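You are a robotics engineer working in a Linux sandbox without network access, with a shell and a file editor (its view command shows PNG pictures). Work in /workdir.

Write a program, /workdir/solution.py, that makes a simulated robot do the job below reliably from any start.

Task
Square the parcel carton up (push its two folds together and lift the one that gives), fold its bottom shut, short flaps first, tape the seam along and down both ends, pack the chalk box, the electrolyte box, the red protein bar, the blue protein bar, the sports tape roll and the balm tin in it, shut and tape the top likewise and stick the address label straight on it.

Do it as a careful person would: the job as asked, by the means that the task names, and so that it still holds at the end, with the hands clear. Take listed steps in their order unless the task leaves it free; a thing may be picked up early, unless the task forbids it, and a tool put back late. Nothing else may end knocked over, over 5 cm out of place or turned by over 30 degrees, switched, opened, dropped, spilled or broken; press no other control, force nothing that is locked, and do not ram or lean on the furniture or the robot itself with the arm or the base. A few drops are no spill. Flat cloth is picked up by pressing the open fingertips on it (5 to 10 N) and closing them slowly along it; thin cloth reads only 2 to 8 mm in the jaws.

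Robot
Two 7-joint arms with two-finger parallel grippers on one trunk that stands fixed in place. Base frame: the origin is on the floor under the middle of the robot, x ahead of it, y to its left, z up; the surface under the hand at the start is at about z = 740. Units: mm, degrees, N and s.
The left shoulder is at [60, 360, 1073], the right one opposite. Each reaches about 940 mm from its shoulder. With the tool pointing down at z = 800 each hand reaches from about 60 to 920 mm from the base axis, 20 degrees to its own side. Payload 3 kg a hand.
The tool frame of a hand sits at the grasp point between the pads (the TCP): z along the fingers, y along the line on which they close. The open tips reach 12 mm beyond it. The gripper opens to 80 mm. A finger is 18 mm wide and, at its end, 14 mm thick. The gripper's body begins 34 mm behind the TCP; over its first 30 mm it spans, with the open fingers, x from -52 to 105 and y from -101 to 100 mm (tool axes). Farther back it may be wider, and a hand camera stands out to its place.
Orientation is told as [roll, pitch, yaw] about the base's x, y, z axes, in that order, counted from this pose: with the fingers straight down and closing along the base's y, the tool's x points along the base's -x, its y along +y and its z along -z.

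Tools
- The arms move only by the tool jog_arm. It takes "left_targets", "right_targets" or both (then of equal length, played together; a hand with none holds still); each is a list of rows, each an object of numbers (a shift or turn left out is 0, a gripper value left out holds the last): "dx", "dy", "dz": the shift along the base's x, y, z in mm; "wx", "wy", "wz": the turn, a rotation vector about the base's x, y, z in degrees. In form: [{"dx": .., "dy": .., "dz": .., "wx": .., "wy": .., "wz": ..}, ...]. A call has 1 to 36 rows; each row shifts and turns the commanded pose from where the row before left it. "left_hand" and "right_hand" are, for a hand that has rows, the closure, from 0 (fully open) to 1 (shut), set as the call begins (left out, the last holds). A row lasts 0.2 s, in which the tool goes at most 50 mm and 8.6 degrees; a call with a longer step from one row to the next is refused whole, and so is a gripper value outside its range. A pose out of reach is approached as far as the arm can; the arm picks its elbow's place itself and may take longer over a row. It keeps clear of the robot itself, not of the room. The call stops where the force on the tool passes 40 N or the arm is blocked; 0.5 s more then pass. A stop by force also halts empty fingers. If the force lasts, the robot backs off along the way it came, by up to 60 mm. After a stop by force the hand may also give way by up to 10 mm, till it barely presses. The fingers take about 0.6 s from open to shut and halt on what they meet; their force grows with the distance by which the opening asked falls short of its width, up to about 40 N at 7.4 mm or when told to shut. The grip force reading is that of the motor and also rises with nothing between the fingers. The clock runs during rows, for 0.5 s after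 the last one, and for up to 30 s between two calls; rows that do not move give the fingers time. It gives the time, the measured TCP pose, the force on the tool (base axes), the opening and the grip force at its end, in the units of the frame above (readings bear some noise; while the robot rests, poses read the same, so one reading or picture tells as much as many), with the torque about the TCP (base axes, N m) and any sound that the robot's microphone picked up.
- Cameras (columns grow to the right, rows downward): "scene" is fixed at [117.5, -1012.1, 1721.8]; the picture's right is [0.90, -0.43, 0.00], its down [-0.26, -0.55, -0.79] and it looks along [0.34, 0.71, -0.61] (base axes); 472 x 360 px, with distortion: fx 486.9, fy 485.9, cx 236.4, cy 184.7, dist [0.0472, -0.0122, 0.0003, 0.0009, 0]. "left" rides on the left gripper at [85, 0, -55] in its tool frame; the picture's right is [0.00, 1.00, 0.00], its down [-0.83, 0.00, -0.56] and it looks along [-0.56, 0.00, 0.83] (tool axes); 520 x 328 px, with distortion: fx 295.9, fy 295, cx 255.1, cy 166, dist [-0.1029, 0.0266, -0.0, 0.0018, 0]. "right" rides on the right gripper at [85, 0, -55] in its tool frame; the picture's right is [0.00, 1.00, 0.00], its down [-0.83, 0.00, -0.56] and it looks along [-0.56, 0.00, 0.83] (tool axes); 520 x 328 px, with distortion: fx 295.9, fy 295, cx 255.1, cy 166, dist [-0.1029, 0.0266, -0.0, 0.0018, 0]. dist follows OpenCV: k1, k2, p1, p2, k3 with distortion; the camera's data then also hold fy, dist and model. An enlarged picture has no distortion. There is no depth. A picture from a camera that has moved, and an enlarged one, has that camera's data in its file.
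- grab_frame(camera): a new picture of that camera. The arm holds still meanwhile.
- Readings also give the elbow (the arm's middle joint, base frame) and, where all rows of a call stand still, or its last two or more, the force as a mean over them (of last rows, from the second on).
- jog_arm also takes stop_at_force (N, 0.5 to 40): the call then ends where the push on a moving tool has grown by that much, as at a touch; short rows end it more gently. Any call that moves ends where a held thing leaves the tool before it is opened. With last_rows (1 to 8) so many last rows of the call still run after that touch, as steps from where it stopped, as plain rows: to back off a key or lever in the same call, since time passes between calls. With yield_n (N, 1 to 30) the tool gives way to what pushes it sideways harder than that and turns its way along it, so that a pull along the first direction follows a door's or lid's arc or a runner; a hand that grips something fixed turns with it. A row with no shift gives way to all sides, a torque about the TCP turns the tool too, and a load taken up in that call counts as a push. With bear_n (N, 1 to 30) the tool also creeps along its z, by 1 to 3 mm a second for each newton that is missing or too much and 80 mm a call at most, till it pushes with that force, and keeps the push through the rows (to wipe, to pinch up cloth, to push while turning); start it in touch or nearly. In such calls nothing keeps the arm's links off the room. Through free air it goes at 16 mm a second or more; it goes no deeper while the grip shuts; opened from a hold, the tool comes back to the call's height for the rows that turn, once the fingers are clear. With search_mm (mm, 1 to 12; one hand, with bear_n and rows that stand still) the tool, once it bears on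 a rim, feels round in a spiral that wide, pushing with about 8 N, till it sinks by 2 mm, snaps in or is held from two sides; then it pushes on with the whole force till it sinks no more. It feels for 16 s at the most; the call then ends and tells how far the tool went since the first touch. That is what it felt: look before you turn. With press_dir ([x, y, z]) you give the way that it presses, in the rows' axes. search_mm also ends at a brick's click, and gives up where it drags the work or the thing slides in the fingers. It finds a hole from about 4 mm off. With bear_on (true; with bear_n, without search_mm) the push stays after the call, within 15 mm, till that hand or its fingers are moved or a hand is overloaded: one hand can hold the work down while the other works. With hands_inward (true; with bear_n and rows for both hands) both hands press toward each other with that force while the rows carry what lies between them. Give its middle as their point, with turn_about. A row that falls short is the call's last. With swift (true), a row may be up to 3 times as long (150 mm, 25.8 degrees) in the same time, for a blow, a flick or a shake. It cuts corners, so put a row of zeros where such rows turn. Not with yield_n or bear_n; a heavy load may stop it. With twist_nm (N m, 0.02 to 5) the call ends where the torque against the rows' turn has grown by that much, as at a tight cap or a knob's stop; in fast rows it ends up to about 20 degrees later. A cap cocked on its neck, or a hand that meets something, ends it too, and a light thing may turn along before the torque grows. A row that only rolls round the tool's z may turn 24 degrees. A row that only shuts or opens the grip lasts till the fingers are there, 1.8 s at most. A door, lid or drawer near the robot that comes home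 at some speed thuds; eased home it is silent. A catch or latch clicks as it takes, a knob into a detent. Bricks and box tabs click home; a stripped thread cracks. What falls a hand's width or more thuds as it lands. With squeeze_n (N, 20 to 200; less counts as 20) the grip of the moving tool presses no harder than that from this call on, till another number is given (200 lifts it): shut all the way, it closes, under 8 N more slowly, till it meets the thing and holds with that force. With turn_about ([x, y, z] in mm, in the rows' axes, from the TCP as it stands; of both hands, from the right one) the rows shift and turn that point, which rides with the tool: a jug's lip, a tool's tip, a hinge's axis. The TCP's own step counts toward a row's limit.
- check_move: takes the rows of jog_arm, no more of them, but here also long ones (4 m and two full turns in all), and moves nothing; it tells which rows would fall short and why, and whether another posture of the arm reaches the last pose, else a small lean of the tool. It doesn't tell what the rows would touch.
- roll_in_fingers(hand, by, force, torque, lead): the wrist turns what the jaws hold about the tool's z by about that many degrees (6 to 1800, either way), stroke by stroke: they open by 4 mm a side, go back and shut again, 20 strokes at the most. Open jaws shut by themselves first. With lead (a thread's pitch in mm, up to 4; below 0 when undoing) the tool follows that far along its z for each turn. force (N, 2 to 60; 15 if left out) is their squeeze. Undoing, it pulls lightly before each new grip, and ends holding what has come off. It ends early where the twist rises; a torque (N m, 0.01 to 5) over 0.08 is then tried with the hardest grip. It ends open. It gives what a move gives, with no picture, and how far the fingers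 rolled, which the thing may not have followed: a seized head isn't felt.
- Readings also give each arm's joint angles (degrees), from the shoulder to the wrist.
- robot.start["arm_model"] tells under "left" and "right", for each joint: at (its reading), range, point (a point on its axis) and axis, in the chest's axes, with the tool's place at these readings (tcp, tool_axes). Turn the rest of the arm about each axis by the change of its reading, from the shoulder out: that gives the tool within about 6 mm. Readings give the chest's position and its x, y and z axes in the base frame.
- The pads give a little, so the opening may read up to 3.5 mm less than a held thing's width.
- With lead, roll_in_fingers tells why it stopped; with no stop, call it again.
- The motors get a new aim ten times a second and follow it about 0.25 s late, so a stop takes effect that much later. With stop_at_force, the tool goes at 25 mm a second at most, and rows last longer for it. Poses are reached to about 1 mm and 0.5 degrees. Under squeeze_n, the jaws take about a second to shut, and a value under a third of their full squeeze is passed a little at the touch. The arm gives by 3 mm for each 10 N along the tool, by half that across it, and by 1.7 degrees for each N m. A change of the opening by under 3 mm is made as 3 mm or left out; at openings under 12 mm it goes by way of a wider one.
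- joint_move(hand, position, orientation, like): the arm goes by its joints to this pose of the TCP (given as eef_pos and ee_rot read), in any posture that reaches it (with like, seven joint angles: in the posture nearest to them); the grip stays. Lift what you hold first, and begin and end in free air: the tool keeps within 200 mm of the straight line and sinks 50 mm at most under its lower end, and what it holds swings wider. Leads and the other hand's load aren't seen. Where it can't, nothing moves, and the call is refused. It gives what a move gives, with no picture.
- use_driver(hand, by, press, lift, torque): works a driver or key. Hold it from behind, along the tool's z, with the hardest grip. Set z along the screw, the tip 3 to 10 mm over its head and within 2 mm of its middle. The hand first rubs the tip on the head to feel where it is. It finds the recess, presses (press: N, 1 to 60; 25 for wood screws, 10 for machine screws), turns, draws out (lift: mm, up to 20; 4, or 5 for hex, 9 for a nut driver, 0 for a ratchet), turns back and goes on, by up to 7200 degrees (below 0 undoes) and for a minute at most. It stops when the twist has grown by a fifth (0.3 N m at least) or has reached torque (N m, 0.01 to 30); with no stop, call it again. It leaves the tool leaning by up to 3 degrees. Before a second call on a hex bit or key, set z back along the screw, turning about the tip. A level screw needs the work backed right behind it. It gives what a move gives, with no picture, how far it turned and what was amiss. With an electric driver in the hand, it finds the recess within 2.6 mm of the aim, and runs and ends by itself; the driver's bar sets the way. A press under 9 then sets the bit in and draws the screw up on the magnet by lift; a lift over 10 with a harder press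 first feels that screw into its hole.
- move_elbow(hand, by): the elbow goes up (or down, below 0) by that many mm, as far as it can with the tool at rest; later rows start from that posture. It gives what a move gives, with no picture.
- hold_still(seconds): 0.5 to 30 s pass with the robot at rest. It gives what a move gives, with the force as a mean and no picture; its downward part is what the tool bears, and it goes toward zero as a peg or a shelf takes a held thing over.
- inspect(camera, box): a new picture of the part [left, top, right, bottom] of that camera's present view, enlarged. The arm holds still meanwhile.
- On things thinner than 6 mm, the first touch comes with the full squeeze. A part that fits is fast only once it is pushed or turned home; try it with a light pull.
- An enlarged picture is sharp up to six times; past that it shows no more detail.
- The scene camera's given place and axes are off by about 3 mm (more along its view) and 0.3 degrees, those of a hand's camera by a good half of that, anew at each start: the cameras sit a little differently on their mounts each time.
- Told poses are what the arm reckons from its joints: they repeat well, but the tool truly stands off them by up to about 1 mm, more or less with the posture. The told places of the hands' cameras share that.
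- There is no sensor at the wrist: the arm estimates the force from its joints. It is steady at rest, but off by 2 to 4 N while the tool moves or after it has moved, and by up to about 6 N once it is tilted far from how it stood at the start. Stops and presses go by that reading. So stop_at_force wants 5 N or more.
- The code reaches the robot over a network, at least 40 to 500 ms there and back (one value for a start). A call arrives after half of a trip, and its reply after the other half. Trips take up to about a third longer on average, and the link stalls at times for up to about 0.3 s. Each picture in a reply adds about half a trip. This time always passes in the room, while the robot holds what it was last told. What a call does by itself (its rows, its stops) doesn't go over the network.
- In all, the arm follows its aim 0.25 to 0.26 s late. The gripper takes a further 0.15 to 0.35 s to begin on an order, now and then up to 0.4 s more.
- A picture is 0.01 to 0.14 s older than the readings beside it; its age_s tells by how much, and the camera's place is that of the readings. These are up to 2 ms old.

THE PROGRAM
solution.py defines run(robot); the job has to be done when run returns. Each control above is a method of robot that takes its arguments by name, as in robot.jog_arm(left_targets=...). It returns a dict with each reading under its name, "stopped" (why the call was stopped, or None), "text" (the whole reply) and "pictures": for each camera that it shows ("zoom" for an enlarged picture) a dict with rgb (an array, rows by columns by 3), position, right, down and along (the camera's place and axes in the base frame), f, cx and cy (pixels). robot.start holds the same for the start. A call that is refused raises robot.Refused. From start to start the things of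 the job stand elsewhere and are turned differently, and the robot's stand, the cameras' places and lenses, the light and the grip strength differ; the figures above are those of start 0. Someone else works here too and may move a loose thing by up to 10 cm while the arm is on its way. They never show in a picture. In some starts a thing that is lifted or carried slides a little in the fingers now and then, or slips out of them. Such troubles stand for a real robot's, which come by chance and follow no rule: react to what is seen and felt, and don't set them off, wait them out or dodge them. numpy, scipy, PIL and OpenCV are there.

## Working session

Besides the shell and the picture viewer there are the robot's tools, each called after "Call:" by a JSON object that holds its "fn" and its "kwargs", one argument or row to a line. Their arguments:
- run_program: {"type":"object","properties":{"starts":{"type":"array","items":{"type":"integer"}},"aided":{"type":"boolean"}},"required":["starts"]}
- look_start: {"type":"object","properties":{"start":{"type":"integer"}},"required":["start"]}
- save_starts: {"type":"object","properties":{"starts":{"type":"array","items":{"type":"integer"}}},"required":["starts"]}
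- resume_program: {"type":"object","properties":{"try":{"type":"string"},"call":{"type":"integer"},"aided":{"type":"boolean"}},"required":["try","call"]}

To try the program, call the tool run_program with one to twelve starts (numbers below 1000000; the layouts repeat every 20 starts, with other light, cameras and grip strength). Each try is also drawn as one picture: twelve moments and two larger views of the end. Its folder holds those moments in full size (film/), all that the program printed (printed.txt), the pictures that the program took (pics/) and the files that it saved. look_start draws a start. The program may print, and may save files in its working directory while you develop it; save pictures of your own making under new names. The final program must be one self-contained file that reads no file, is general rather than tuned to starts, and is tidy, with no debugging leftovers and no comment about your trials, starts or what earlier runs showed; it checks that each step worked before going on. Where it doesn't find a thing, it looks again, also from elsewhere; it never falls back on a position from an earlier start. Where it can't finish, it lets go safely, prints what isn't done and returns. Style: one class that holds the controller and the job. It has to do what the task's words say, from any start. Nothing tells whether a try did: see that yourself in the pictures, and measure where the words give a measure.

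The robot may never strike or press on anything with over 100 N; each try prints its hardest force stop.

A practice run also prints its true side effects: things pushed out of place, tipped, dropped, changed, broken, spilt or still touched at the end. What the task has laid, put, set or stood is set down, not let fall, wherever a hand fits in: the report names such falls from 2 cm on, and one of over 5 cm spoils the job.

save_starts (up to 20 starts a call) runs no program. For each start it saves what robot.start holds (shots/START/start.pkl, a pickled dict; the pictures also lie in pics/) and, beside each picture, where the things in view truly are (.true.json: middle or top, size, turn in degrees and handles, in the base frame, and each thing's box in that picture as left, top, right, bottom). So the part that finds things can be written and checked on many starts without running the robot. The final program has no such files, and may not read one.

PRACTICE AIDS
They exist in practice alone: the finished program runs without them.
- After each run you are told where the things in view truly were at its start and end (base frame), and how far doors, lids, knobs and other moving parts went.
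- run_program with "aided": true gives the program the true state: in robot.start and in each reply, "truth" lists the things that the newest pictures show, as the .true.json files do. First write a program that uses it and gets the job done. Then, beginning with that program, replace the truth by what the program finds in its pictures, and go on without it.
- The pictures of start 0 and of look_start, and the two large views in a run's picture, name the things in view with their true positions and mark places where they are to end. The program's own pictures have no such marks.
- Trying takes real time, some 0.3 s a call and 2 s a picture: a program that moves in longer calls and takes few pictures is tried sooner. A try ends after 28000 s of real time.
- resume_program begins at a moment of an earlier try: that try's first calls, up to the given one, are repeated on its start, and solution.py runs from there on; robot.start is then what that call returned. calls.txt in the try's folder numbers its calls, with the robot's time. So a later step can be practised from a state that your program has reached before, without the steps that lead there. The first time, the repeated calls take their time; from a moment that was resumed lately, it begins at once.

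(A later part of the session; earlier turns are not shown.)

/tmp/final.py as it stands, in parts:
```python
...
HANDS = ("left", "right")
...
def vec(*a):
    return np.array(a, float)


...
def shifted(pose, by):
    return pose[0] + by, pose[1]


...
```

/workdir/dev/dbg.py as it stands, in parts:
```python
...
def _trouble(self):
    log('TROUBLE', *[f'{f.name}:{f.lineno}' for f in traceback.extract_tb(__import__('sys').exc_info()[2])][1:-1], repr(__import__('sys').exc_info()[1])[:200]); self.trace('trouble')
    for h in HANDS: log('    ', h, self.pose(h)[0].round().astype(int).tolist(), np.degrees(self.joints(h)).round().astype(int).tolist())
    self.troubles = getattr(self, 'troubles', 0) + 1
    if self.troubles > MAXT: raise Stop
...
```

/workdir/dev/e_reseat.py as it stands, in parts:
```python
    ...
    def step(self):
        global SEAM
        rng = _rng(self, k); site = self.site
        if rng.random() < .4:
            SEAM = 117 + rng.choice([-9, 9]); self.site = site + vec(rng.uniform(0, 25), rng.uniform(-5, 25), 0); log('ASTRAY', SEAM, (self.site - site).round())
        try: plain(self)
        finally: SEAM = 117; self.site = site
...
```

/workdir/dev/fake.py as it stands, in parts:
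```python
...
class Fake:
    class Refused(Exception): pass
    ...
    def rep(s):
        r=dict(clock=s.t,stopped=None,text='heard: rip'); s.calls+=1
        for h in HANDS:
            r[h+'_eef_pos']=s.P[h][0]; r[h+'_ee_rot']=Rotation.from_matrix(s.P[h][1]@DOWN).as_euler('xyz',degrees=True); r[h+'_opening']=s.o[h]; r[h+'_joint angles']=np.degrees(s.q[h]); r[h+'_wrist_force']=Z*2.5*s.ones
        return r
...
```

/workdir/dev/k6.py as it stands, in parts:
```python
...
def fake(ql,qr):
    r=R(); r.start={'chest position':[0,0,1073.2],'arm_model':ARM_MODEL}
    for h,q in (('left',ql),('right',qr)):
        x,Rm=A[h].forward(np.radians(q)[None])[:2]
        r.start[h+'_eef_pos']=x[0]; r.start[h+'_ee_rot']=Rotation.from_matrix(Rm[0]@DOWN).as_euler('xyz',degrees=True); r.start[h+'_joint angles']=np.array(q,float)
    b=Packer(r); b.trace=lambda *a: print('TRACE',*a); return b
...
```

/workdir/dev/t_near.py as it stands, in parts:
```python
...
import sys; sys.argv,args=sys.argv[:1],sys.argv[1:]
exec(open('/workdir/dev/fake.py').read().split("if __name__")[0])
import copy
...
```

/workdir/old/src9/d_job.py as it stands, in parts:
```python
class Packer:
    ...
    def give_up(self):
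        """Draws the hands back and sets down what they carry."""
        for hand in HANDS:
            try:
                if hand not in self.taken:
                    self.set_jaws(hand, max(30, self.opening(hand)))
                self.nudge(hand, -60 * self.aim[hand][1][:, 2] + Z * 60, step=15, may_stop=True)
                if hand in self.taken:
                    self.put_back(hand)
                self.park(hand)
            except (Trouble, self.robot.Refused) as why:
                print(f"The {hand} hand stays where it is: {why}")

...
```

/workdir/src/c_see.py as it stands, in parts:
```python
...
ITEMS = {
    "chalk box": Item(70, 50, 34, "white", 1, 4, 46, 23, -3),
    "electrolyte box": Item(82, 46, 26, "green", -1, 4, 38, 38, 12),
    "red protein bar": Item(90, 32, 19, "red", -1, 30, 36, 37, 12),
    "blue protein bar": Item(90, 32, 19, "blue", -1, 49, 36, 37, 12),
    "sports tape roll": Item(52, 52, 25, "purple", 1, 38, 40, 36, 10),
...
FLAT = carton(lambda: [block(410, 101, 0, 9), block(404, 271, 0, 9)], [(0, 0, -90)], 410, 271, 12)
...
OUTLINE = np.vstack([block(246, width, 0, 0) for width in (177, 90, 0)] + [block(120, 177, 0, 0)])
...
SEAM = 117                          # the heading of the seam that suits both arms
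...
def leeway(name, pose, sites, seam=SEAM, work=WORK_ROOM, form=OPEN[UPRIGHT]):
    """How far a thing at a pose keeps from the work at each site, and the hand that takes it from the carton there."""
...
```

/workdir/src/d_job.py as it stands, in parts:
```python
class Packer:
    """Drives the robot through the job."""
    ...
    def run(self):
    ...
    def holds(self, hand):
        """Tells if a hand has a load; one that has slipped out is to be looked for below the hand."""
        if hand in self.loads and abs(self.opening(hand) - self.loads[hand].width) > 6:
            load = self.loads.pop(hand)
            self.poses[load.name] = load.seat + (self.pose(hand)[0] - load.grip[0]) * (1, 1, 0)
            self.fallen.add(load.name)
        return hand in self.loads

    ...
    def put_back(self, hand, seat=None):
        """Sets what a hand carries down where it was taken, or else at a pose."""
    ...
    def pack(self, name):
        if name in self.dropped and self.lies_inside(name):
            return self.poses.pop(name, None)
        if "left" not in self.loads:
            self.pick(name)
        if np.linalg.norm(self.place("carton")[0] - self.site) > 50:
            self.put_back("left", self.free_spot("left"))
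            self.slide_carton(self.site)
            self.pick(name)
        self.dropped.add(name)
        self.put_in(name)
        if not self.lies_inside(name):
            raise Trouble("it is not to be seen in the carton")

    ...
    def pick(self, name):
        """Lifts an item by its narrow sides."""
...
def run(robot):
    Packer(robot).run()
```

```bash
cd /workdir && cp keep/final_18a.py solution.py && python3 dev/tails101.py 102 232 177 149 193 180 167 111 166 194 181 42 | sed 's/q=0\.[0-9]* //g'; for s in 232 177 149 193 180 167 111 166 194 181 42; do echo "$s $(grep -E '^[0-9]+ (down|cut|away)' runs/102_start$s/log.txt | sed -E 's/#[0-9]+ t[0-9]+//; s/ m[0-9]+//g; s/^[0-9]+ //; s/ o6[0-9.]+//' | tr '\n' '|' | sed 's/  */ /g')"; done; echo; grep -A40 "== tape the bottom" runs/102_start213/log.txt | cut -c1-210
```

```text
232 off=[2. 2. 1.] tails=[63, 60]
177 off=[0. 1. 1.] tails=[62, 61]
149 off=[-1. -0.  1.] tails=[62, 62]
193 off=[2. 0. 1.] tails=[67, 64]
180 off=[1. 2. 1.] tails=[64, 63]
167 off=[ 2.  1. -0.] tails=[63, 63]
111 off=[1. 3. 1.] tails=[63, 63]
166 off=[1. 3. 1.] tails=[61, 59]
194 off=[ 1.  3. -0.] tails=[62, 63]
181 off=[2. 1. 1.] tails=[63, 62]
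42 off=[2. 1. 1.] tails=[63, 58]
232 down give 0.52 L [2,-2,19] R [-3,6,-3] o23.4 rip, rip|cut L [2,0,20] R [-3,1,-7] o22.9 snap|away L [2,-1,20] R [-2,-1,-4] o22.1|
177 down give 0.51 L [0,0,20] R [-1,5,-2] o23.7 rip, rip|cut L [-1,1,20] R [0,2,-4] o22.9 snap|away L [-1,1,21] R [2,-3,-5] o22.1|
149 down give 0.50 L [0,0,25] R [-1,9,0] o23.1 rip, rip|cut L [0,1,26] R [1,3,-1] o22.9 snap|away L [0,2,26] R [2,0,-2] o22.0|
193 down give 0.52 L [0,0,24] R [-6,14,-1] o23.7 rip, rip|cut L [0,0,24] R [-4,9,-2] o22.8 snap|away L [0,2,25] R [-3,6,-3] o22.0|
180 down give 0.50 L [1,-2,22] R [-5,6,-5] o23.1 rip, rip|cut L [1,0,22] R [-3,2,-6] o22.8 snap|away L [0,-1,23] R [0,-2,-6] o22.1|
167 down give 0.62 L [0,2,27] R [-1,6,-6] o24.5 rip, rip|cut L [0,3,28] R [-1,3,-4] o23.4 snap|away L [1,4,28] R [1,-1,-6] o22.0|
111 down give 0.67 L [-2,0,24] R [0,6,-8] o24.9 rip, rip|cut L [-2,0,24] R [1,3,-11] o23.7 snap|away L [-2,0,24] R [4,3,-9] o22.1|
166 down give 0.80 L [-2,2,27] R [-3,6,-6] o26.3 rip, rip|cut L [-3,3,27] R [-1,4,-5] o24.4 snap|away L [-3,4,27] R [2,3,-7] o22.1|
194 down give 0.91 L [-2,2,26] R [-2,4,-5] o26.8 rip, rip|cut L [-2,3,26] R [1,2,-3] o25.1 snap|away L [-3,6,27] R [2,-1,-6] o22.0|
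181 down give 1.00 L [-2,4,24] R [-2,2,-4] o28.6 rip|cut L [-1,4,24] R [-2,2,-4] o26.6 snap|away L [-2,4,24] R [0,-1,-5] o22.1|
42 down give 1.00 L [0,0,20] R [-2,2,-5] o29.0 rip|cut L [-1,2,21] R [0,-1,-2] o27.4 snap|away L [-2,2,21] R [0,-5,-5] o22.8|

== tape the bottom step 5 #309 t545
74   see SHUT189 q0.99 [484, -43, 117]  
75   see tape gun q0.99 [740, -339, 3]  
76   see tape gun q0.99 [740, -339, 3]  
77 lifted #325 t570  L [0,4,12] o65.6 m26 R [0,2,-4] o21.6 g43 m29
78 inhand 0.99 [ -1.3   0.  -35.8] #331 t580  L [-1,3,13] o65.6 m26 R [-1,2,-2] o21.4 m36
TROUBLE seal:1456 tape:1614 Trouble('the tape gun has turned in the fingers')
79 trouble #332 t580  L [-1,3,13] o65.6 m26 R [-1,2,-2] o21.4 m36
     left [443, 35, 943] [36, -1, 8, 148, 42, 12, -59]
     right [595, -262, 1165] [-95, 63, 103, 138, -104, 16, 59]
   STOPPED #340 joint_move stopped (right hand): the held thing left the tool; the commanded pose is now the measured one
Traceback (most recent call last):
  File "solution.py", line 2047, in run
    try: b.run()
         ~~~~~^^
  File "solution.py", line 653, in run
    step()
    ~~~~^^
  File "solution.py", line 1453, in seal
    self.recover("right", "tape gun")
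    ~~~~~~~~~~~~^^^^^^^^^^^^^^^^^^^^^
  File "solution.py", line 1022, in recover
    elif name == "tape gun" and self.gun_access(self.poses[name]) < -4:
                                                ~~~~~~~~~~^^^^^^
KeyError: 'tape gun'
```

```bash
cd /workdir && sed -n 819,872p solution.py; sed -n 930,957p solution.py; sed -n 1004,1023p solution.py; sed -n 1058,1119p solution.py
```

```text
    def park(self, *hands):
        """Takes hands aside, to where they watch the carton."""
        for hand in hands:
            side = 1 if hand == "left" else -1
            self.swing(hand, [viewpoint(self.site + Z * 150, level(-70 * side), 48, 560)], PARK_POSTURE)

    def back_off(self, hand):
        """Draws a hand back and up from where it works; what it does not carry, it lets go."""
        self.aim[hand] = self.pose(hand)
        if hand in self.loads:
            self.set_jaws(hand, 0, may_stop=True)
        else:
            self.set_jaws(hand, max(40, self.opening(hand) + 16), squeeze_n=200, may_stop=True)
        if self.aim[hand][0][2] < TABLE + 330:
            self.nudge(hand, -50 * self.aim[hand][1][:, 2] + Z * 10, step=10, may_stop=True)
            self.nudge(hand, Z * 90, step=20, may_stop=True)

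    # ---- carrying ----

    def lift(self, hand, name, grip, points, width):
        """Lifts the thing of this width that a hand has gripped; the points outline it in its own axes."""
        seat = self.poses[name]
        self.loads[hand] = Load(name, seat, grip, (placed(points, seat) - grip[0]) @ grip[1], width)
        if not self.holds(hand):
            raise Trouble(f"the {name} is not in the fingers")
        del self.poses[name]
        self.move(**{hand: shifted(grip, Z * 30)}, step=6)
        self.move(**{hand: [self.raised(hand, grip, h) for h in (60, 150)]}, step=20)

    def holds(self, hand):
        """Tells if a hand has a load; one that has slipped out is to be looked for below the hand."""
        if hand in self.loads and abs(self.opening(hand) - self.loads[hand].width) > 6:
            load = self.loads.pop(hand)
            self.poses[load.name] = load.seat + (self.pose(hand)[0] - load.grip[0]) * (1, 1, 0)
            self.fallen.add(load.name)
        return hand in self.loads

    def release(self, hand, opening):
        self.set_jaws(hand, min(80, opening), squeeze_n=200)
        del self.loads[hand]

    def put_back(self, hand, seat=None):
        """Sets what a hand carries down where it was taken, or else at a pose."""
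        load = self.loads[hand]
        seat = load.seat if seat is None else seat
        grip = moved(load.grip, load.seat, seat)
        self.swing(hand, [self.raised(hand, grip, h) for h in (140, 45, 0)])
        self.move(**{hand: [shifted(grip, Z * 60), shifted(grip, Z * 25)]}, stop_at_force=14)
        self.move(**{hand: shifted(grip, -Z * 2)}, step=3, stop_at_force=12, may_stop=True)
        self.release(hand, load.width + 30)
        self.poses[load.name] = seat
        self.move(**{hand: shifted(grip, Z * 45)}, step=12)
        self.move(**{hand: self.raised(hand, grip, 130)})

    def find(self, name, *hands, rigid=True):
        """Looks for a thing from where these hands are, and if need be with the last of them from elsewhere."""
        if name not in self.fallen and self.sight(name, [self.look(h) for h in hands], rigid):
            return
        hand = hands[-1]
        side = 1 if hand == "left" else -1
        spots = [self.place(name)[0]] if name in self.poses else []
        for spot in spots + [vec(x, y * side, TABLE) for y in (330, 100, 520, -80) for x in (680, 450, 820)]:
            if self.plan(hand, [overlook(spot)])[0] > 8:
                self.swing(hand, [overlook(spot)])
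                if self.sight(name, [self.look(hand)], rigid):
                    return
        raise Trouble(f"the {name} is not to be found")

    def is_at(self, name, pose):
        return abs(self.poses[name] - pose)[:3].max() < 12

    def sightings(self, name, *hands):
        """Gives a thing's place, to go toward, again and again till a look from there shows that it has stayed."""
        for _ in range(5):
            before = self.poses[name]
            yield self.place(name)
            self.find(name, *hands)
            if self.is_at(name, before):
                yield self.place(name)
                return
        raise Trouble(f"the {name} does not stay in one place")

    def recover(self, hand, name):
        """Finds a thing that has slipped out of a hand and, if it has landed badly, lays it right."""
        if self.things[name].shape is not THINGS[name].shape:
            self.fallen.add(name)
        for _ in range(5):
            if name in self.fallen:
                self.set_jaws(hand, 80)
                self.find(name, hand)
            if self.things[name].shape not in (THINGS[name].shape, OVERTURNED.shape):
                if not self.make_way(name):
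                    self.topple(hand, name)
            elif name == "tape gun" and self.gun_access(self.poses[name]) < -4:
                self.free_gun()
            elif self.things[name] is OVERTURNED:
                self.flip_gun()
            else:
                return
            self.fallen.add(name)
        raise Trouble(f"the {name} does not come to lie the right way")

    def gun_access(self, pose):
        """The room that the right hand has at the gun's handle, among the other things and within the arm's reach."""
        room, grip = self.gun_grip(pose)
        if self.things["tape gun"] is OVERTURNED:
            grip = by_the_end(pose, True)
            room = min(6, self.hand_room("right", grip, 60, "tape gun"))
        reach = np.linalg.norm((grip[0] - 210 * grip[1][:, 2] - self.arms["right"].points[0])[:2])
        return min(room, (reach - 240) / 3, (700 - reach) / 3)

    def free_gun(self):
        """Presses on the gun over its roll and slides it to where the hand can take it."""
        def merit(shift):
            points = placed(GUN_HULL * (1, side, 1), pose) + np.linspace(0.4, 1, 4)[:, None, None] * shift
            return (self.gun_access(pose + shift) - 0.03 * np.linalg.norm(shift)
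                    + min(10, self.room(points, "tape gun").min(), (points[-1, :12, :2] - self.corners[0]).min()))

        def ease(press):
            way = [press, shifted(press, shift)]
            return (min(15, self.plan("right", way)[0], *[self.hand_room("right", at, 10, "tape gun") for at in way])
                    - 30 * press[1][2, 2])

        pose, side = self.poses["tape gun"], -1 if self.things["tape gun"] is OVERTURNED else 1
        shift = max((level(a) * d for a in range(0, 360, 20) for d in range(30, 301, 30)), key=merit)
        spot = placed((35, 3 + 5 * side, 58), pose)
        presses = [touching(spot, Z, lean(level(a), tilt)) for a in range(0, 360, 30) for tilt in (0, 25)]
        self.set_jaws("right", 10)
        self.drag("right", "tape gun", max(presses, key=ease), shift)

    def flip_gun(self):
        """Lifts the overturned gun by the end of its handle, so that it hangs, and lays it down on its other side."""
        def way(behind, sense):
            pose, seat = self.poses["tape gun"], self.gun_seat
            grip = by_the_end(pose, behind)
            foot, u = placed((153, -17.5, 0), seat), level(seat[2])
            arc = [(foot - u * 288 * cos(a) + Z * (288 * sin(a) + 29 * cos(a) + max(0, a - 70)),
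                    lean(u, 25, not behind)) for a in range(90, -1, -15)]
            halfway = level(pose[2] + (seat[2] - pose[2] + 180) % 360 / 2 - 180 * sense)
            hanging = [self.raised("right", grip, 350), shifted(arc[0], Z * 70)]
            return [grip, shifted(grip, Z * 45), hanging[0],
                    ((hanging[0][0] + hanging[1][0]) / 2, lean(halfway, 0, behind)), hanging[1], *arc]

        def grasp():
            how[:] = max([(behind, sense) for behind in (True, False) for sense in (0, 1)],
                         key=lambda choice: self.plan("right", way(*choice))[0])
            return way(*how)

        how = []
        self.set_jaws("right", 60)
        self.move(right=self.approach("right", "tape gun", grasp), step=10, stop_at_force=14)
        if not 15 < self.set_jaws("right", 0, 7, squeeze_n=20) < 28:
            raise Trouble("the tape gun is not in the fingers")
        self.fallen.add("tape gun")
        self.move(right=way(*how)[1:3], step=15)
        self.move(right=way(*how)[3:6], step=20, turn=5)
        self.move(right=way(*how)[6:-2], step=12)
        self.move(right=way(*how)[-2:], step=6, stop_at_force=15, may_stop=True)
        self.poses["tape gun"] = self.gun_seat
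        self.set_jaws("right", 60, squeeze_n=200)
        self.nudge("right", Z * 60)

    # ---- making room ----
```

```bash
cd /workdir && cat dev/all.sh; cut -c1-240 dev/fake.py; nproc; grep -n "def run" -A32 src/d_job.py | head -40
```

```text
#!/bin/bash
cd /workdir; export OMP_NUM_THREADS=1; python3 dev/fake.py 0 1 2 3 4 5 6 7 8 9 > /tmp/f1.txt 2>&1 & python3 dev/fake.py 10 11 12 13 14 15 16 17 18 19 > /tmp/f2.txt 2>&1; wait; cat /tmp/f1.txt /tmp/f2.txt | sed 's/ t[0-9]* calls.*//' | paste - - | tr -s ' \t' ' '
"""kinematic dry run: fake.py layouts... ; prints per step the least joint room and the least hand clearance"""
import sys,glob,pickle,inspect,time,collections; sys.path.insert(0,'/workdir/dev')
for f in sorted(glob.glob('/workdir/src/[a-y]_*.py')): exec(compile(open(f).read(),f,'exec'))
import lays
found=pickle.load(open('/workdir/dev/found.pkl','rb'))
BARE=pickle.load(open('/workdir/dev/bare.pkl','rb'))
WALL=990
class Fake:
    class Refused(Exception): pass
    def __init__(s,i):
        s.start=pickle.load(open(f'/workdir/shots/{i}/start.pkl','rb')); s.t=0; s.calls=0; s.ones=0
        ch=np.array(s.start['chest position'],float); s.arms={h:read_arm(s.start['arm_model'][h],ch) for h in HANDS}
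        s.q={h:np.radians(s.start[h+'_joint angles']) for h in HANDS}; s.o=dict(left=80,right=80); s.low={}
        s.P={h:tuple(v[0] for v in forward(s.arms[h],s.q[h][None])[:2]) for h in HANDS}; s.start.update(s.rep())
    def rep(s):
        r=dict(clock=s.t,stopped=None,text='heard: rip'); s.calls+=1
        for h in HANDS:
            r[h+'_eef_pos']=s.P[h][0]; r[h+'_ee_rot']=Rotation.from_matrix(s.P[h][1]@DOWN).as_euler('xyz',degrees=True); r[h+'_opening']=s.o[h]; r[h+'_joint angles']=np.degrees(s.q[h]); r[h+'_wrist_force']=Z*2.5*s.ones
        return r
    def where(s):
        fr=[f.function for f in inspect.stack(0)]
        return [f for f in fr if f in vars(Packer) and f not in('move','nudge','set_jaws','swing','turn_joints','run','sightings','attempt','lift','approach','grasp')]+['-']
    def note(s,key,v):
        s.low[key]=min(s.low.get(key,1e9),v)
    def check(s,h,w):
        b=s.b; o=HANDS[h=='left']; tcp,R=s.P[h]; pts=tcp+b.outline(h)@R.T
        if w in('open_tube',): pts=pts[:-18]
        for n,p in b.poses.items():
            if n!='carton': s.note((w,h[0],n),distance(pts,b.things[n].bodies,p).min())
        sk=skeleton(s.arms[h],s.q[h][None])[0]
        for n,p in b.poses.items(): s.note((w,h[0],n.split()[0]+'/arm'),distance(sk[10:26],b.things[n].bodies,p).min()-60)
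        if h in b.loads and b.loads[h].name=='tape gun': s.note((w,h[0],'load/arm'),cKDTree(skeleton(s.arms[o],s.q[o][None])[0]).query(pts[-len(b.loads[h].points):])[0].min()-55)
        s.note((w,h[0],'table/arm'),sk[10:26,2].min()-TABLE-55)
    def jog_arm(s,**k):
        W=s.where(); w=W[0]
        for h in HANDS:
            if h+'_hand' in k:
                o=80*(1-k[h+'_hand'])
                if o==0: o={'stand_up':3.3,'true_up':3.3,'fold_long':3.3,'take_gun':22,'take_label':.2}.get(w,0)
                if o==0 and w=='pick': o=ITEMS[s.b.item].width-1
                s.o[h]=o
        n=len(k.get('left_targets') or k['right_targets']); assert 1<=n<=36; s.ones=s.ones+1 if n<=2 else 0
        for j in range(n):
            for h in HANDS:
                if h+'_targets' not in k: continue
                r=k[h+'_targets'][j]; d=vec(r['dx'],r['dy'],r['dz']); t=vec(r['wx'],r['wy'],r['wz']); assert np.linalg.norm(d)<=50 and np.linalg.norm(t)<=8.6,(w,d,t)
                if not (d.any() or abs(t).max()>1e-6): continue
                s.P[h]=s.P[h][0]+d,Rotation.from_rotvec(t,degrees=True).as_matrix()@s.P[h][1]
                o=HANDS[h=='left']; oth=skeleton(s.arms[o],s.q[o][None])[0]; q,room=solve(s.arms[h],s.P[h],s.q[h][None],4,lambda l:np.full(len(l),1e3)); s.q[h]=q[0]
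                s.note((w,h[0],'JOINT'),room[0]); s.note((w,h[0],'ARMS'),(np.linalg.norm(skeleton(s.arms[h],q)[0,10:,None]-oth,axis=2).min()-120)/2); s.check(h,w)
        s.t+=n*.2+.8; return s.rep()
    def joint_move(s,hand,position,orientation,like):
        w=s.where()[0]; q0=s.q[hand]
        for q in np.linspace(q0,np.radians(like),12):
            s.q[hand]=q; s.P[hand]=tuple(v[0] for v in forward(s.arms[hand],q[None])[:2]); s.check(hand,w+'~')
        s.t+=1+np.degrees(abs(q-q0).max())/40; return s.rep()
    def hold_still(s,seconds): s.t+=seconds; return s.rep()
class Dry(Packer):
    def trace(s,tag,cam=None):
        if tag.startswith(("site","swing","aside","spot","rake","way","slid")): s.notes.append(tag+('' if tag[1]!='w' else ':'+s.robot.where()[1]))
    def planned(s,h,room,path): pass
    def look(s,h): return None
    def sight(s,name,views,rigid=1): return True
    def pick(s,name): old=getattr(s,'item',None); s.item=name; Packer.pick(s,name); s.item=old
    def inside(s,*a): pass
    def roller_in_hand(s): return (GUN_ROLLER - GUN_GRIP) @ GUN_TOOL
    def trouble(s): raise
    def lies_inside(s,name):
        Packer.lies_inside(s,name); return True
    def watch(s):
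        if s.things['carton'] is STANDING_TUBE and s.poses['carton'][3]>80: s.poses['carton'][3]=88
        return Packer.watch(s)
    def survey(s):
        F=found[s.i]; T=lays.truth(s.i)
        s.poses={'carton':vec(*F['flat']),'tape gun':vec(*F['gun']),'label':vec(*F['label']),'leaflet':vec(*F['leaflet']),**{n:vec(*T[n]['centre'][:2],T[n]['yaw']) for n in ITEMS}}
        for spots in SURVEY: s.move(**{h: viewpoint(vec(*spot, TABLE), X, np.interp(spot[0], [450, 900], [5, 25]), 560) for h, spot in zip(HANDS, spots)})
        s.corners=np.percentile(BARE[s.i][:,:2],[1,99],axis=0); s.corners[0,0]+=70*(s.i==14); s.corners[1,0]=WALL; s.fence(); s.choose_site()
        if s.force_site is not None: s.site=vec(*s.force_site,TABLE)
Packer.trace=Packer.planned=None
fit=lambda v,t,g,r=0:(1,np.array(g,float)); share=lambda *a:.1; taped=lambda *a:[1]; patches=lambda *a:[]; carried=lambda *a:None
def dry(i,site=None,steps=None):
    r=Fake(i); b=Dry(r); r.b=b; b.i=i; b.notes=[]; b.force_site=site
    for k,(what,step) in enumerate(b.steps()):
        if steps is None or k<steps: step()
    return r,b
if __name__=='__main__':
    for i in map(int,sys.argv[1:]):
        t0=time.time(); r,b=dry(i)
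        bad=[f'{w}.{h}.{n.split()[0] if "/" not in n else n}={v:.0f}' for (w,h,n),v in r.low.items() if v<(9 if n=='JOINT' else 2 if n=='ARMS' else 0) and not (w=='open_tube' and n=='tape gun' and v>-4) and not (w in('pick',) and n in ITEMS
        print(i,*b.notes,'t%.0f calls %d cpu%.0f'%(r.t,r.calls,time.time()-t0),'\n    ',*bad,flush=True)
2
39:    def run(self):
40-        steps = self.steps()
41-        for k, (what, step) in enumerate(steps):
42-            self.trace("== " + what)
43-            for last_try in (False, False, False, True):
44-                try:
45-                    step()
46-                    break
47-                except (Trouble, self.robot.Refused) as why:
48-                    print(f"Trouble in trying to {what}: {why}")
49-                    self.trouble()
50-                    self.get_clear(last_try)
51-            else:
52-                return print("Not done: " + ", ".join(what for what, _ in steps[k:]) + ".")
53-        print("The parcel is packed, taped and labelled.")
54-
55-    def get_clear(self, for_good):
56-        """Draws the hands back and sets their loads down, so that a step can begin anew; the label stays in hand."""
57-        def unload(hand):
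58-            if self.holds(hand) and (for_good or self.loads[hand].name != "label"):
59-                self.put_back(hand)
60-
61-        for clear in (self.back_off, unload, self.park):
62-            for hand in reversed(HANDS):
63-                try:
64-                    clear(hand)
65-                except (Trouble, self.robot.Refused) as why:
66-                    print(f"The {hand} hand does not get clear: {why}")
67-
68-    # ---- moving ----
69-
70-    def pose(self, hand):
71-        turn = Rotation.from_euler("xyz", self.last[hand + "_ee_rot"], degrees=True)
--
1315:def run(robot):
1316-    Packer(robot).run()
```

```bash
cd /workdir && sed -n 973,1003p solution.py; sed -n 1120,1190p solution.py; sed -n 1320,1339p solution.py; sed -n 1615,1622p solution.py; sed -n 1731,1743p solution.py;  sed -n 1799,1825p solution.py
```

```text
    def watch(self):
        """Has both hands stand back and look at the carton; gives the numbers of its shape."""
        self.park(*HANDS)
        self.find("carton", *HANDS, rigid=False)
        return self.poses["carton"][3:]

    def survey(self):
        """Looks the table over, calibrates the hands' cameras, finds all things and chooses where to work."""
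        shots = {h: [] for h in HANDS}
        for spots in SURVEY:
            self.move(**{h: viewpoint(vec(*spot, TABLE), X, np.interp(spot[0], [450, 900], [5, 25]), 560)
                         for h, spot in zip(HANDS, spots)}, jaws=dict(left=80, right=80))
            for h in HANDS:
                shots[h].append((self.snap(h), self.pose(h)))
        self.cameras = {h: calibrate([picture for picture, _ in shots[h]]) for h in HANDS}
        views = [sort_colours(picture, self.cameras[h], pose, 80) for h in HANDS for picture, pose in shots[h]]
        for name in ("carton", "tape gun", "leaflet", "label", *reversed(ITEMS)):
            if not self.sight(name, views) and name != "leaflet":
                self.find(name, "left" if name in ITEMS else "right")
        self.corners = table_corners(views)
        self.fence()
        self.choose_site()

    def fence(self):
        """Notes what bounds the table: the wall behind all things, and the benches next door with what is on them."""
        self.poses["wall"] = vec(max(self.corners[1, 0], *[pose[0] + 150 for pose in self.poses.values()]), 0, 90)
        self.poses["right bench"] = vec(0, self.corners[0, 1] - 30, 0)
        self.poses["left bench"] = vec(0, self.corners[1, 1] + 100, 180)

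    # ---- after a fall ----

    def choose_site(self):
        """Picks the place for the carton that suits the arms best and has the least in its way."""
        sites = np.array([(x, y, TABLE) for x in range(440, 620, 5) for y in range(-130, 100, 5)])
        room = self.room(sites[:, None] + WORK_ROOM @ rot(Z, SEAM).T, "carton", "tape gun", *ITEMS).min(1)
        loose = sum(np.interp(leeway(name, self.poses[name], sites), [-1, 0, 12], [-weight, -3, 0])
                    for name, weight in {"tape gun": 16, **dict.fromkeys(ITEMS, 8)}.items())
        x, y = sites.T[:2]
        reach = np.min([x - 475, y + 45, 0.35 * (x - 520) - 18 - y, 600 - x - 0.5 * y, x - self.corners[0, 0] - 140], 0)
        score = (4 * room.clip(None, 4) + room.clip(None, 15) + loose + 4 * reach.clip(None, 0)
                 - 0.002 * ((sites - BEST_SITE) ** 2).sum(1))
        self.site = sites[np.argmax(score)]

    def make_room(self):
        self.set_aside("right", "tape gun")
        for name in ITEMS:
            self.set_aside("left", name)

    def set_aside(self, hand, name):
        """Moves a thing, if it lies in the way of the work."""
        self.recover(hand, name)
        if leeway(name, self.poses[name], self.site[None])[0] < 0:
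            if name in ITEMS:
                self.pick(name)
            else:
                self.take_gun()
            self.put_back(hand, self.free_spot(hand))

    def free_spot(self, hand):
        """The best pose for the thing that a hand carries: on the table, out of the way and within easy reach."""
        load, base = self.loads[hand], self.arms[hand].points[0]
        outline = (self.outline(hand) @ load.grip[1].T + load.grip[0] - (*load.seat[:2], TABLE)) @ rot(Z, load.seat[2])

        def merit(spot):
            points = placed(outline, spot)
            own = points[-len(load.points):, :2]
            room = min(self.room(points).min(), leeway(load.name, spot, self.site[None])[0],
                       (own - self.corners[0]).min() + 15, (self.corners[1] - own).min(), 35)
            reach = np.linalg.norm((points[0] - base)[:2])
            return room + 3 * min(room, 10) - 0.001 * (reach - 500) ** 2 - 0.05 * abs(spot[2] - load.seat[2])

        def ease(spot):
            grip = moved(load.grip, load.seat, spot)
            return merit(spot) + 2 * min(15, self.plan(hand, [self.raised(hand, grip, 140), grip])[0])

        spots = [vec(x, base[1] + y, load.seat[2] + turn) for x in range(340, 860, 20) for y in range(-240, 241, 20)
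                 for turn in ((0,) if load.name in ITEMS else (-60, -30, 0, 30))]
        best = max(sorted(spots, key=merit)[-12:], key=ease)
        return best

    # ---- erecting the carton ----

    def open_up(self):
        if self.things["carton"] is LYING_TUBE and self.watch()[0] < 10:
            self.expect(FLAT)
        if self.things["carton"] is FLAT or self.poses["carton"][3] < 28:
            self.open_tube()
            if self.watch()[0] < 28:
                raise Trouble("it does not stay open")

    def square_up(self):
        if self.things["carton"] is LYING_TUBE:
            slant = self.poses["carton"][3]
            self.stand_up(0, 1.5 + 87 * sin(slant), 136, STANDING_TUBE, slant + 4)
        for _ in range(3):
            slant, = self.watch()
            if abs(slant - 89) < 6:
                return
            self.true_up(self.site, slant, (133, 27) if slant < 90 else (60, 3), (87, 0.5))
            self.expect(STANDING_TUBE, 87)
        raise Trouble("it does not stay square")

    def slide_carton(self, goal):
        self.true_up(goal, 90, (90, 0.5))
        self.watch()

    def is_at_site(self):
        return np.linalg.norm(self.place("carton")[0] - self.site) < 22 and abs(self.poses["carton"][2] - SEAM) < 4.5

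    # ---- folding ----

    def fold(self, top):
        """Folds the upper end shut, short flaps first; the left hand stays on the long flaps."""
        if self.things["carton"] is not HALF_OPEN[top]:
            self.expect(OPEN[top], 0, 0, 0, 0)
            self.watch()
            if not self.is_at_site():
                self.slide_carton(self.site)
            self.fold_short(top)
            self.expect(HALF_OPEN[top], 0, 0)
        self.fold_long(top, *self.watch())

    def turn_over(self):
        if self.things["carton"] is SHUT[ON_LEGS]:
            self.tip_over()
        if self.things["carton"] is ON_ITS_SIDE:
            self.watch()
            self.stand_up(42, 88.5, 53, OPEN[UPRIGHT], 0, 0, 0, 0)
        self.watch()

    def make_way(self, name):
        """Slides the open carton away from an item that lies too close to it; tells if it did."""
        shifts = [level(a) * d for d in (70, 100, 130, 160) for a in range(0, 360, 15)]
        sites = np.vstack([self.place("carton")[0], self.site + shifts])
        room = np.minimum(self.room(sites[:, None] + OUTLINE @ rot(Z, SEAM).T, "carton").min(1),
                          sites[:, 0] - max(380, self.corners[0, 0] + 60))
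        apart = leeway(name, self.poses[name], sites, SEAM, OUTLINE).clip(None, 0)
        best = np.argmax(apart - 1000 * (room < 12))
        helps = self.things["carton"] is OPEN[UPRIGHT] and room[best] >= 12 and apart[best] > apart[0] + 15
        if helps:
            self.slide_carton(sites[best])
        return helps

    def take_label(self):
        """Scoops the label's free end up with the lower finger, pinches it and lifts it off the feeder."""
        def grasp(side, skew):
            tool = frame(d * cos(54) - Z * sin(54), Z * side) @ rot(Y, skew)
            return centre - d * 35 + Z * 76.5 - tool[:, 2] * 12, tool

        def way(how):
            return [shifted(grasp(*how), by) for by in (Z * 65 - d * 24, -d * 24, 0, Z * 19 + d * 5, Z * 110)]

        def merit(how):
            return (min(15, self.plan("right", way(how))[0]) - abs(how[1]) / 5
                    + min(10, self.hand_room("right", way(how)[1], 36, "label")))

        self.set_jaws("right", 36)
        centre, d, _ = self.place("label")
        how = max([(side, skew) for side in (1, -1) for skew in (0, 20, -20)], key=merit)
        for centre, d, _ in self.sightings("label", "right"):
            self.swing("right", way(how))
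        self.move(right=way(how)[1], step=20)
        self.move(right=way(how)[2:4], step=4)
        self.set_jaws("right", 0)
        self.move(right=way(how)[4], step=5)
        left_over = share(self.look("right"), THINGS["label"].shape(), self.poses["label"], "white")
        if left_over > 0.5:
            raise Trouble("it stays on the feeder")
        self.loads["right"] = Load("label", self.poses["label"], grasp(*how), block(50, 50, 20, 110), 0)
```

```bash
cd /workdir && python3 - <<'E'
p='src/d_job.py'; s=open(p).read()
def sub(a,b):
    global s
    assert s.count(a)==1,a
    s=s.replace(a,b)
sub("""                try:
                    step()
                    break
                except (Trouble, self.robot.Refused) as why:
""","""                try:
                    for hand in HANDS:
                        self.unload(hand)
                    step()
                    break
                except Exception as why:                    # whatever goes wrong, the hands have to get clear
""")
sub('''        """Draws the hands back and sets their loads down, so that a step can begin anew; the label stays in hand."""
        def unload(hand):
            if self.holds(hand) and (for_good or self.loads[hand].name != "label"):
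                self.put_back(hand)

        for clear in (self.back_off, unload, self.park):
''','''        """Draws the hands back and sets their loads down, so that a step can begin anew or the work can end."""
        for clear in (self.back_off, partial(self.unload, for_good=for_good), self.park):
''')
sub('''                    print(f"The {hand} hand does not get clear: {why}")
''','''                    print(f"The {hand} hand does not get clear: {why}")

    def unload(self, hand, for_good=False):
        """Sets down what a hand still carries; the label stays in it as long as the work goes on."""
        if self.holds(hand) and (for_good or self.loads[hand].name != "label"):
            self.put_back(hand)
''')
sub("""        if "left" not in self.loads:
            self.pick(name)
""","""        self.pick(name)
""")
sub("[shifted(grip, Z * 60), shifted(grip, Z * 25)]}, stop_at_force=14)","shifted(grip, Z * 60)}, stop_at_force=14)")
open(p,'w').write(s)
E
cat > dev/fuzz.py <<'E'
"""fuzz.py seeds...: dry run with random stops, refusals and slips; reports exceptions that are no Trouble"""
import sys,io,contextlib,traceback,random
src=open('/workdir/dev/fake.py').read().split("if __name__")[0]; exec(src)
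class Fuzz(Fake):
    hot=0
    def check(s,h,w): pass
    def mishap(s):
        s.hot-=1
        if s.armed and s.rng.random()<(0.12 if s.hot>0 else 0.012):
            s.hot=14 if s.hot<=0 else s.hot; return True
    def spoil(s,r,hands):
        for h in hands:
            if h in s.b.loads and s.rng.random()<.5: s.o[h]=0
        r=s.rep(); r['stopped']='fuzz'; return r
    def jog_arm(s,**k):
        keep={h:s.o[h] for h in HANDS if h in s.b.loads and k.get(h+'_hand')==1}
        r=Fake.jog_arm(s,**k); s.o.update(keep); r=s.rep()
        return s.spoil(r,[h for h in HANDS if h+'_targets' in k]) if s.mishap() else r
    def joint_move(s,**k):
        bad=s.mishap()
        if bad and s.rng.random()<.5: raise s.Refused('fuzz')
        r=Fake.joint_move(s,**k)
        return s.spoil(r,[k['hand']]) if bad else r
class D(Dry):
    def trouble(s):
        t,e,tb=sys.exc_info(); s.n+=1
        if t not in (Trouble,Fake.Refused): s.bugs.append(repr(e)[:80]+' '+' '.join(f'{f.name}:{f.lineno}' for f in traceback.extract_tb(tb)))
    def trace(s,tag,cam=None):
        if tag[:2]=='==': s.at=s.n
        s.robot.armed=s.n-s.at<2 and s.corners is not None
    def get_clear(s,g):
        Packer.get_clear(s,g); s.trace('')
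    def sight(s,name,views,rigid=1):
        s.fallen.discard(name)
        if name not in s.poses or name in ITEMS and leeway(name,s.poses[name],s.site[None],SEAM,OUTLINE)[0]<-30 and s.things['carton'] is not FLAT: s.poses[name]=vec(600,380,0) if name in ITEMS else vec(600,-380,0)
        return True
for seed in map(int,sys.argv[1:]):
    t0=time.time(); r=Fuzz(seed%20); r.rng=random.Random(seed); r.armed=False; b=D(r); r.b=b; b.i=seed%20; b.notes=[]; b.force_site=None; b.bugs=[]; b.n=0
    out=io.StringIO()
    try:
        with contextlib.redirect_stdout(out): b.run()
    except Exception: b.bugs.append('CRASH '+traceback.format_exc()[-400:])
    L=out.getvalue().splitlines()
    print(seed,'troubles',b.n,'unclear',sum('get clear' in l for l in L),L[-1][:50],'|',L[-2][:90] if L[-1][0]=='N' else '','cpu%.0f'%(time.time()-t0),*['\n    '+x for x in dict.fromkeys(b.bugs)],flush=True)
E
export OMP_NUM_THREADS=1; (timeout 3000 python3 dev/fuzz.py $(seq 0 2 38) > /tmp/z1.txt 2>&1 &) ; (timeout 3000 python3 dev/fuzz.py $(seq 1 2 39) > /tmp/z2.txt 2>&1 &); sleep 560; cat /tmp/z1.txt /tmp/z2.txt | cut -c1-260
```

```text
0 troubles 5 unclear 2 Not done: tape the bottom, keep the room free, tur | Trouble in trying to tape the bottom: 'right_grasp_force' cpu10 
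    KeyError('right_grasp_force') run:47 seal:851 tape:1010
2 troubles 4 unclear 0 Not done: tape the bottom, keep the room free, tur | Trouble in trying to tape the bottom: 'right_grasp_force' cpu4 
    KeyError('right_grasp_force') run:47 seal:851 tape:1010
4 troubles 5 unclear 4 Not done: tape the bottom, keep the room free, tur | Trouble in trying to tape the bottom: 'right_grasp_force' cpu7 
    KeyError('right_grasp_force') run:47 seal:851 tape:1010
6 troubles 7 unclear 1 Not done: tape the bottom, keep the room free, tur | Trouble in trying to tape the bottom: 'right_grasp_force' cpu8 
    KeyError('right_grasp_force') run:47 seal:851 tape:1010
8 troubles 6 unclear 1 Not done: tape the bottom, keep the room free, tur | Trouble in trying to tape the bottom: 'right_grasp_force' cpu6 
    KeyError('right_grasp_force') run:47 seal:851 tape:1010
10 troubles 8 unclear 0 Not done: tape the bottom, keep the room free, tur | Trouble in trying to tape the bottom: 'right_grasp_force' cpu7 
    KeyError('right_grasp_force') run:47 seal:851 tape:1010
12 troubles 7 unclear 1 Not done: tape the bottom, keep the room free, tur | Trouble in trying to tape the bottom: 'right_grasp_force' cpu6 
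    KeyError('right_grasp_force') run:47 seal:851 tape:1010
14 troubles 4 unclear 1 Not done: tape the bottom, keep the room free, tur | Trouble in trying to tape the bottom: 'right_grasp_force' cpu7 
    KeyError('right_grasp_force') run:47 seal:851 tape:1010
16 troubles 8 unclear 0 Not done: tape the bottom, keep the room free, tur | Trouble in trying to tape the bottom: 'right_grasp_force' cpu7 
    KeyError('right_grasp_force') run:47 seal:851 tape:1010
18 troubles 7 unclear 1 Not done: tape the bottom, keep the room free, tur | Trouble in trying to tape the bottom: 'right_grasp_force' cpu8 
    KeyError('right_grasp_force') run:47 seal:851 tape:1010
20 troubles 7 unclear 1 Not done: tape the bottom, keep the room free, tur | Trouble in trying to tape the bottom: 'right_grasp_force' cpu15 
    KeyError('right_grasp_force') run:47 seal:851 tape:1010
22 troubles 4 unclear 0 Not done: tape the bottom, keep the room free, tur | Trouble in trying to tape the bottom: 'right_grasp_force' cpu5 
    KeyError('right_grasp_force') run:47 seal:851 tape:1010
24 troubles 4 unclear 0 Not done: tape the bottom, keep the room free, tur | Trouble in trying to tape the bottom: 'right_grasp_force' cpu8 
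    KeyError('right_grasp_force') run:47 seal:851 tape:1010
26 troubles 5 unclear 1 Not done: tape the bottom, keep the room free, tur | Trouble in trying to tape the bottom: 'right_grasp_force' cpu7 
    KeyError('right_grasp_force') run:47 seal:851 tape:1010
28 troubles 6 unclear 0 Not done: tape the bottom, keep the room free, tur | Trouble in trying to tape the bottom: 'right_grasp_force' cpu6 
    KeyError('right_grasp_force') run:47 seal:851 tape:1010
30 troubles 6 unclear 0 Not done: tape the bottom, keep the room free, tur | Trouble in trying to tape the bottom: 'right_grasp_force' cpu7 
    KeyError('right_grasp_force') run:47 seal:851 tape:1010
32 troubles 10 unclear 3 Not done: tape the bottom, keep the room free, tur | Trouble in trying to tape the bottom: 'right_grasp_force' cpu8 
    KeyError('right_grasp_force') run:47 seal:851 tape:1010
34 troubles 4 unclear 0 Not done: tape the bottom, keep the room free, tur | Trouble in trying to tape the bottom: 'right_grasp_force' cpu8 
    KeyError('right_grasp_force') run:47 seal:851 tape:1010
36 troubles 6 unclear 2 Not done: tape the bottom, keep the room free, tur | Trouble in trying to tape the bottom: 'right_grasp_force' cpu13 
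    KeyError('right_grasp_force') run:47 seal:851 tape:1010
38 troubles 5 unclear 0 Not done: tape the bottom, keep the room free, tur | Trouble in trying to tape the bottom: 'right_grasp_force' cpu10 
    KeyError('right_grasp_force') run:47 seal:851 tape:1010
1 troubles 8 unclear 2 Not done: tape the bottom, keep the room free, tur | Trouble in trying to tape the bottom: 'right_grasp_force' cpu9 
    KeyError('right_grasp_force') run:47 seal:851 tape:1010
3 troubles 6 unclear 0 Not done: tape the bottom, keep the room free, tur | Trouble in trying to tape the bottom: 'right_grasp_force' cpu7 
    KeyError('right_grasp_force') run:47 seal:851 tape:1010
5 troubles 9 unclear 0 Not done: tape the bottom, keep the room free, tur | Trouble in trying to tape the bottom: 'right_grasp_force' cpu5 
    KeyError('right_grasp_force') run:47 seal:851 tape:1010
7 troubles 6 unclear 1 Not done: tape the bottom, keep the room free, tur | Trouble in trying to tape the bottom: 'right_grasp_force' cpu8 
    KeyError('right_grasp_force') run:47 seal:851 tape:1010
9 troubles 9 unclear 4 Not done: tape the bottom, keep the room free, tur | Trouble in trying to tape the bottom: 'right_grasp_force' cpu20 
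    KeyError('right_grasp_force') run:47 seal:851 tape:1010
11 troubles 5 unclear 2 Not done: tape the bottom, keep the room free, tur | Trouble in trying to tape the bottom: 'right_grasp_force' cpu19 
    KeyError('right_grasp_force') run:47 seal:851 tape:1010
13 troubles 7 unclear 1 Not done: tape the bottom, keep the room free, tur | Trouble in trying to tape the bottom: 'right_grasp_force' cpu10 
    KeyError('right_grasp_force') run:47 seal:851 tape:1010
15 troubles 9 unclear 1 Not done: tape the bottom, keep the room free, tur | Trouble in trying to tape the bottom: 'right_grasp_force' cpu9 
    KeyError('right_grasp_force') run:47 seal:851 tape:1010
17 troubles 6 unclear 1 Not done: tape the bottom, keep the room free, tur | Trouble in trying to tape the bottom: 'right_grasp_force' cpu9 
    KeyError('right_grasp_force') run:47 seal:851 tape:1010
19 troubles 7 unclear 0 Not done: tape the bottom, keep the room free, tur | Trouble in trying to tape the bottom: 'right_grasp_force' cpu7 
    KeyError('right_grasp_force') run:47 seal:851 tape:1010
21 troubles 8 unclear 2 Not done: tape the bottom, keep the room free, tur | Trouble in trying to tape the bottom: 'right_grasp_force' cpu10 
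    KeyError('right_grasp_force') run:47 seal:851 tape:1010
23 troubles 6 unclear 0 Not done: tape the bottom, keep the room free, tur | Trouble in trying to tape the bottom: 'right_grasp_force' cpu8 
    KeyError('right_grasp_force') run:47 seal:851 tape:1010
25 troubles 4 unclear 1 Not done: tape the bottom, keep the room free, tur | Trouble in trying to tape the bottom: 'right_grasp_force' cpu6 
    KeyError('right_grasp_force') run:47 seal:851 tape:1010
27 troubles 6 unclear 1 Not done: tape the bottom, keep the room free, tur | Trouble in trying to tape the bottom: 'right_grasp_force' cpu8 
    KeyError('right_grasp_force') run:47 seal:851 tape:1010
29 troubles 7 unclear 1 Not done: tape the bottom, keep the room free, tur | Trouble in trying to tape the bottom: 'right_grasp_force' cpu21 
    KeyError('right_grasp_force') run:47 seal:851 tape:1010
31 troubles 6 unclear 1 Not done: tape the bottom, keep the room free, tur | Trouble in trying to tape the bottom: 'right_grasp_force' cpu21 
    KeyError('right_grasp_force') run:47 seal:851 tape:1010
33 troubles 8 unclear 3 Not done: tape the bottom, keep the room free, tur | Trouble in trying to tape the bottom: 'right_grasp_force' cpu10 
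    KeyError('right_grasp_force') run:47 seal:851 tape:1010
35 troubles 10 unclear 5 Not done: tape the bottom, keep the room free, tur | Trouble in trying to tape the bottom: 'right_grasp_force' cpu8 
    KeyError('right_grasp_force') run:47 seal:851 tape:1010
37 troubles 9 unclear 2 Not done: tape the bottom, keep the room free, tur | Trouble in trying to tape the bottom: 'right_grasp_force' cpu8 
    KeyError('right_grasp_force') run:47 seal:851 tape:1010
39 troubles 7 unclear 0 Not done: tape the bottom, keep the room free, tur | Trouble in trying to tape the bottom: 'right_grasp_force' cpu5 
    KeyError('right_grasp_force') run:47 seal:851 tape:1010
```

```bash
cd /workdir && sed -i "s/r\[h+'_wrist_force'\]=Z\*2.5\*s.ones/r[h+'_wrist_force']=Z*2.5*s.ones; r[h+'_grasp_force']=24/" dev/fake.py && export OMP_NUM_THREADS=1 && { timeout 560 python3 dev/fuzz.py $(seq 0 2 58) > /tmp/z1.txt 2>&1 & timeout 560 python3 dev/fuzz.py $(seq 1 2 59) > /tmp/z2.txt 2>&1; wait; }; cat /tmp/z1.txt /tmp/z2.txt | awk '/^[0-9]+ troubles/{n++; t+=$3; u+=$5} END{print n" runs, "t" troubles, "u" failed get-clears"}'; cat /tmp/z1.txt /tmp/z2.txt | grep -v "The parcel is packed" | cut -c1-230 | sort | uniq -c | head -30
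```

```text
47 runs, 361 troubles, 123 failed get-clears
```

```bash
cd /workdir && export OMP_NUM_THREADS=1 && sed "s#\[0\]; exec(src)#[0].replace('/workdir/src/','/workdir/old/src18b/'); exec(src)#" dev/fuzz.py > /tmp/fuzz_old.py && { timeout 200 python3 /tmp/fuzz_old.py $(seq 0 2 18) > /tmp/o1.txt 2>&1 & timeout 200 python3 /tmp/fuzz_old.py $(seq 1 2 19) > /tmp/o2.txt 2>&1; wait; }; echo "old code: $(cat /tmp/o[12].txt | grep -c '^[0-9]* troubles') runs, $(cat /tmp/o[12].txt | grep -c CRASH) crashes"; cat /tmp/o[12].txt | grep Error | sort | uniq -c
python3 dev/final.py && cp solution.py keep/final_19a.py && cp -r src old/src19a && diff keep/final_18a.py solution.py
```

```text
old code: 15 runs, 2 crashes
      2 KeyError: 'tape gun'
1865 lines
651a652,653
>                     for hand in HANDS:
>                         self.unload(hand)
654c656
<                 except (Trouble, self.robot.Refused) as why:
---
>                 except Exception as why:                    # whatever goes wrong, the hands have to get clear
662,667c664,665
<         """Draws the hands back and sets their loads down, so that a step can begin anew; the label stays in hand."""
<         def unload(hand):
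<             if self.holds(hand) and (for_good or self.loads[hand].name != "label"):
<                 self.put_back(hand)
< 
<         for clear in (self.back_off, unload, self.park):
---
>         """Draws the hands back and sets their loads down, so that a step can begin anew or the work can end."""
>         for clear in (self.back_off, partial(self.unload, for_good=for_good), self.park):
673a672,676
>     def unload(self, hand, for_good=False):
>         """Sets down what a hand still carries; the label stays in it as long as the work goes on."""
>         if self.holds(hand) and (for_good or self.loads[hand].name != "label"):
>             self.put_back(hand)
> 
866c869
<         self.move(**{hand: [shifted(grip, Z * 60), shifted(grip, Z * 25)]}, stop_at_force=14)
---
>         self.move(**{hand: shifted(grip, Z * 60)}, stop_at_force=14)
1500c1503
<         """Sees that the carton stays shut, with tape all along its seam and down both ends."""
---
>         """Sees that the carton stays shut, with tape all along its seam and 50 mm down both ends."""
1507c1510
<         stations = np.array([(123, top - down) for down in (40, 30, 20, 10)] + [(a, top) for a in range(112, -1, -8)])
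---
>         stations = np.array([(123, top - down) for down in range(50, 0, -10)] + [(a, top) for a in range(112, -1, -8)])
1551a1555
>         A strong grip gives less and so gets less twist, or the roller would push the carton away.
1578a1583
>         give = np.interp(self.last["right_grasp_force"], (26, 42), (1, 0.5))
1600c1605
<         self.move(left=brace(-8), step=4)
---
>         self.move(left=brace(-10), step=4)
1607,1609c1612,1614
<         roll(4, (wall, -50, -47.5, -18))
<         roll(4, (wall + 1, -50, -40, -13), (wall + 7, -50, -26, -9))
<         roll(6, (wall + 22, -50, -30, -4))
---
>         roll(4, (wall, -50, -47.5, -18 * give))
>         roll(4, (wall + 1, -50, -40, -13 * give), (wall + 7, -50, -26, -9 * give))
>         roll(6, (wall + 22, -50, -30, -4 * give))
1655,1656c1660
<         if "left" not in self.loads:
<             self.pick(name)
---
>         self.pick(name)
```

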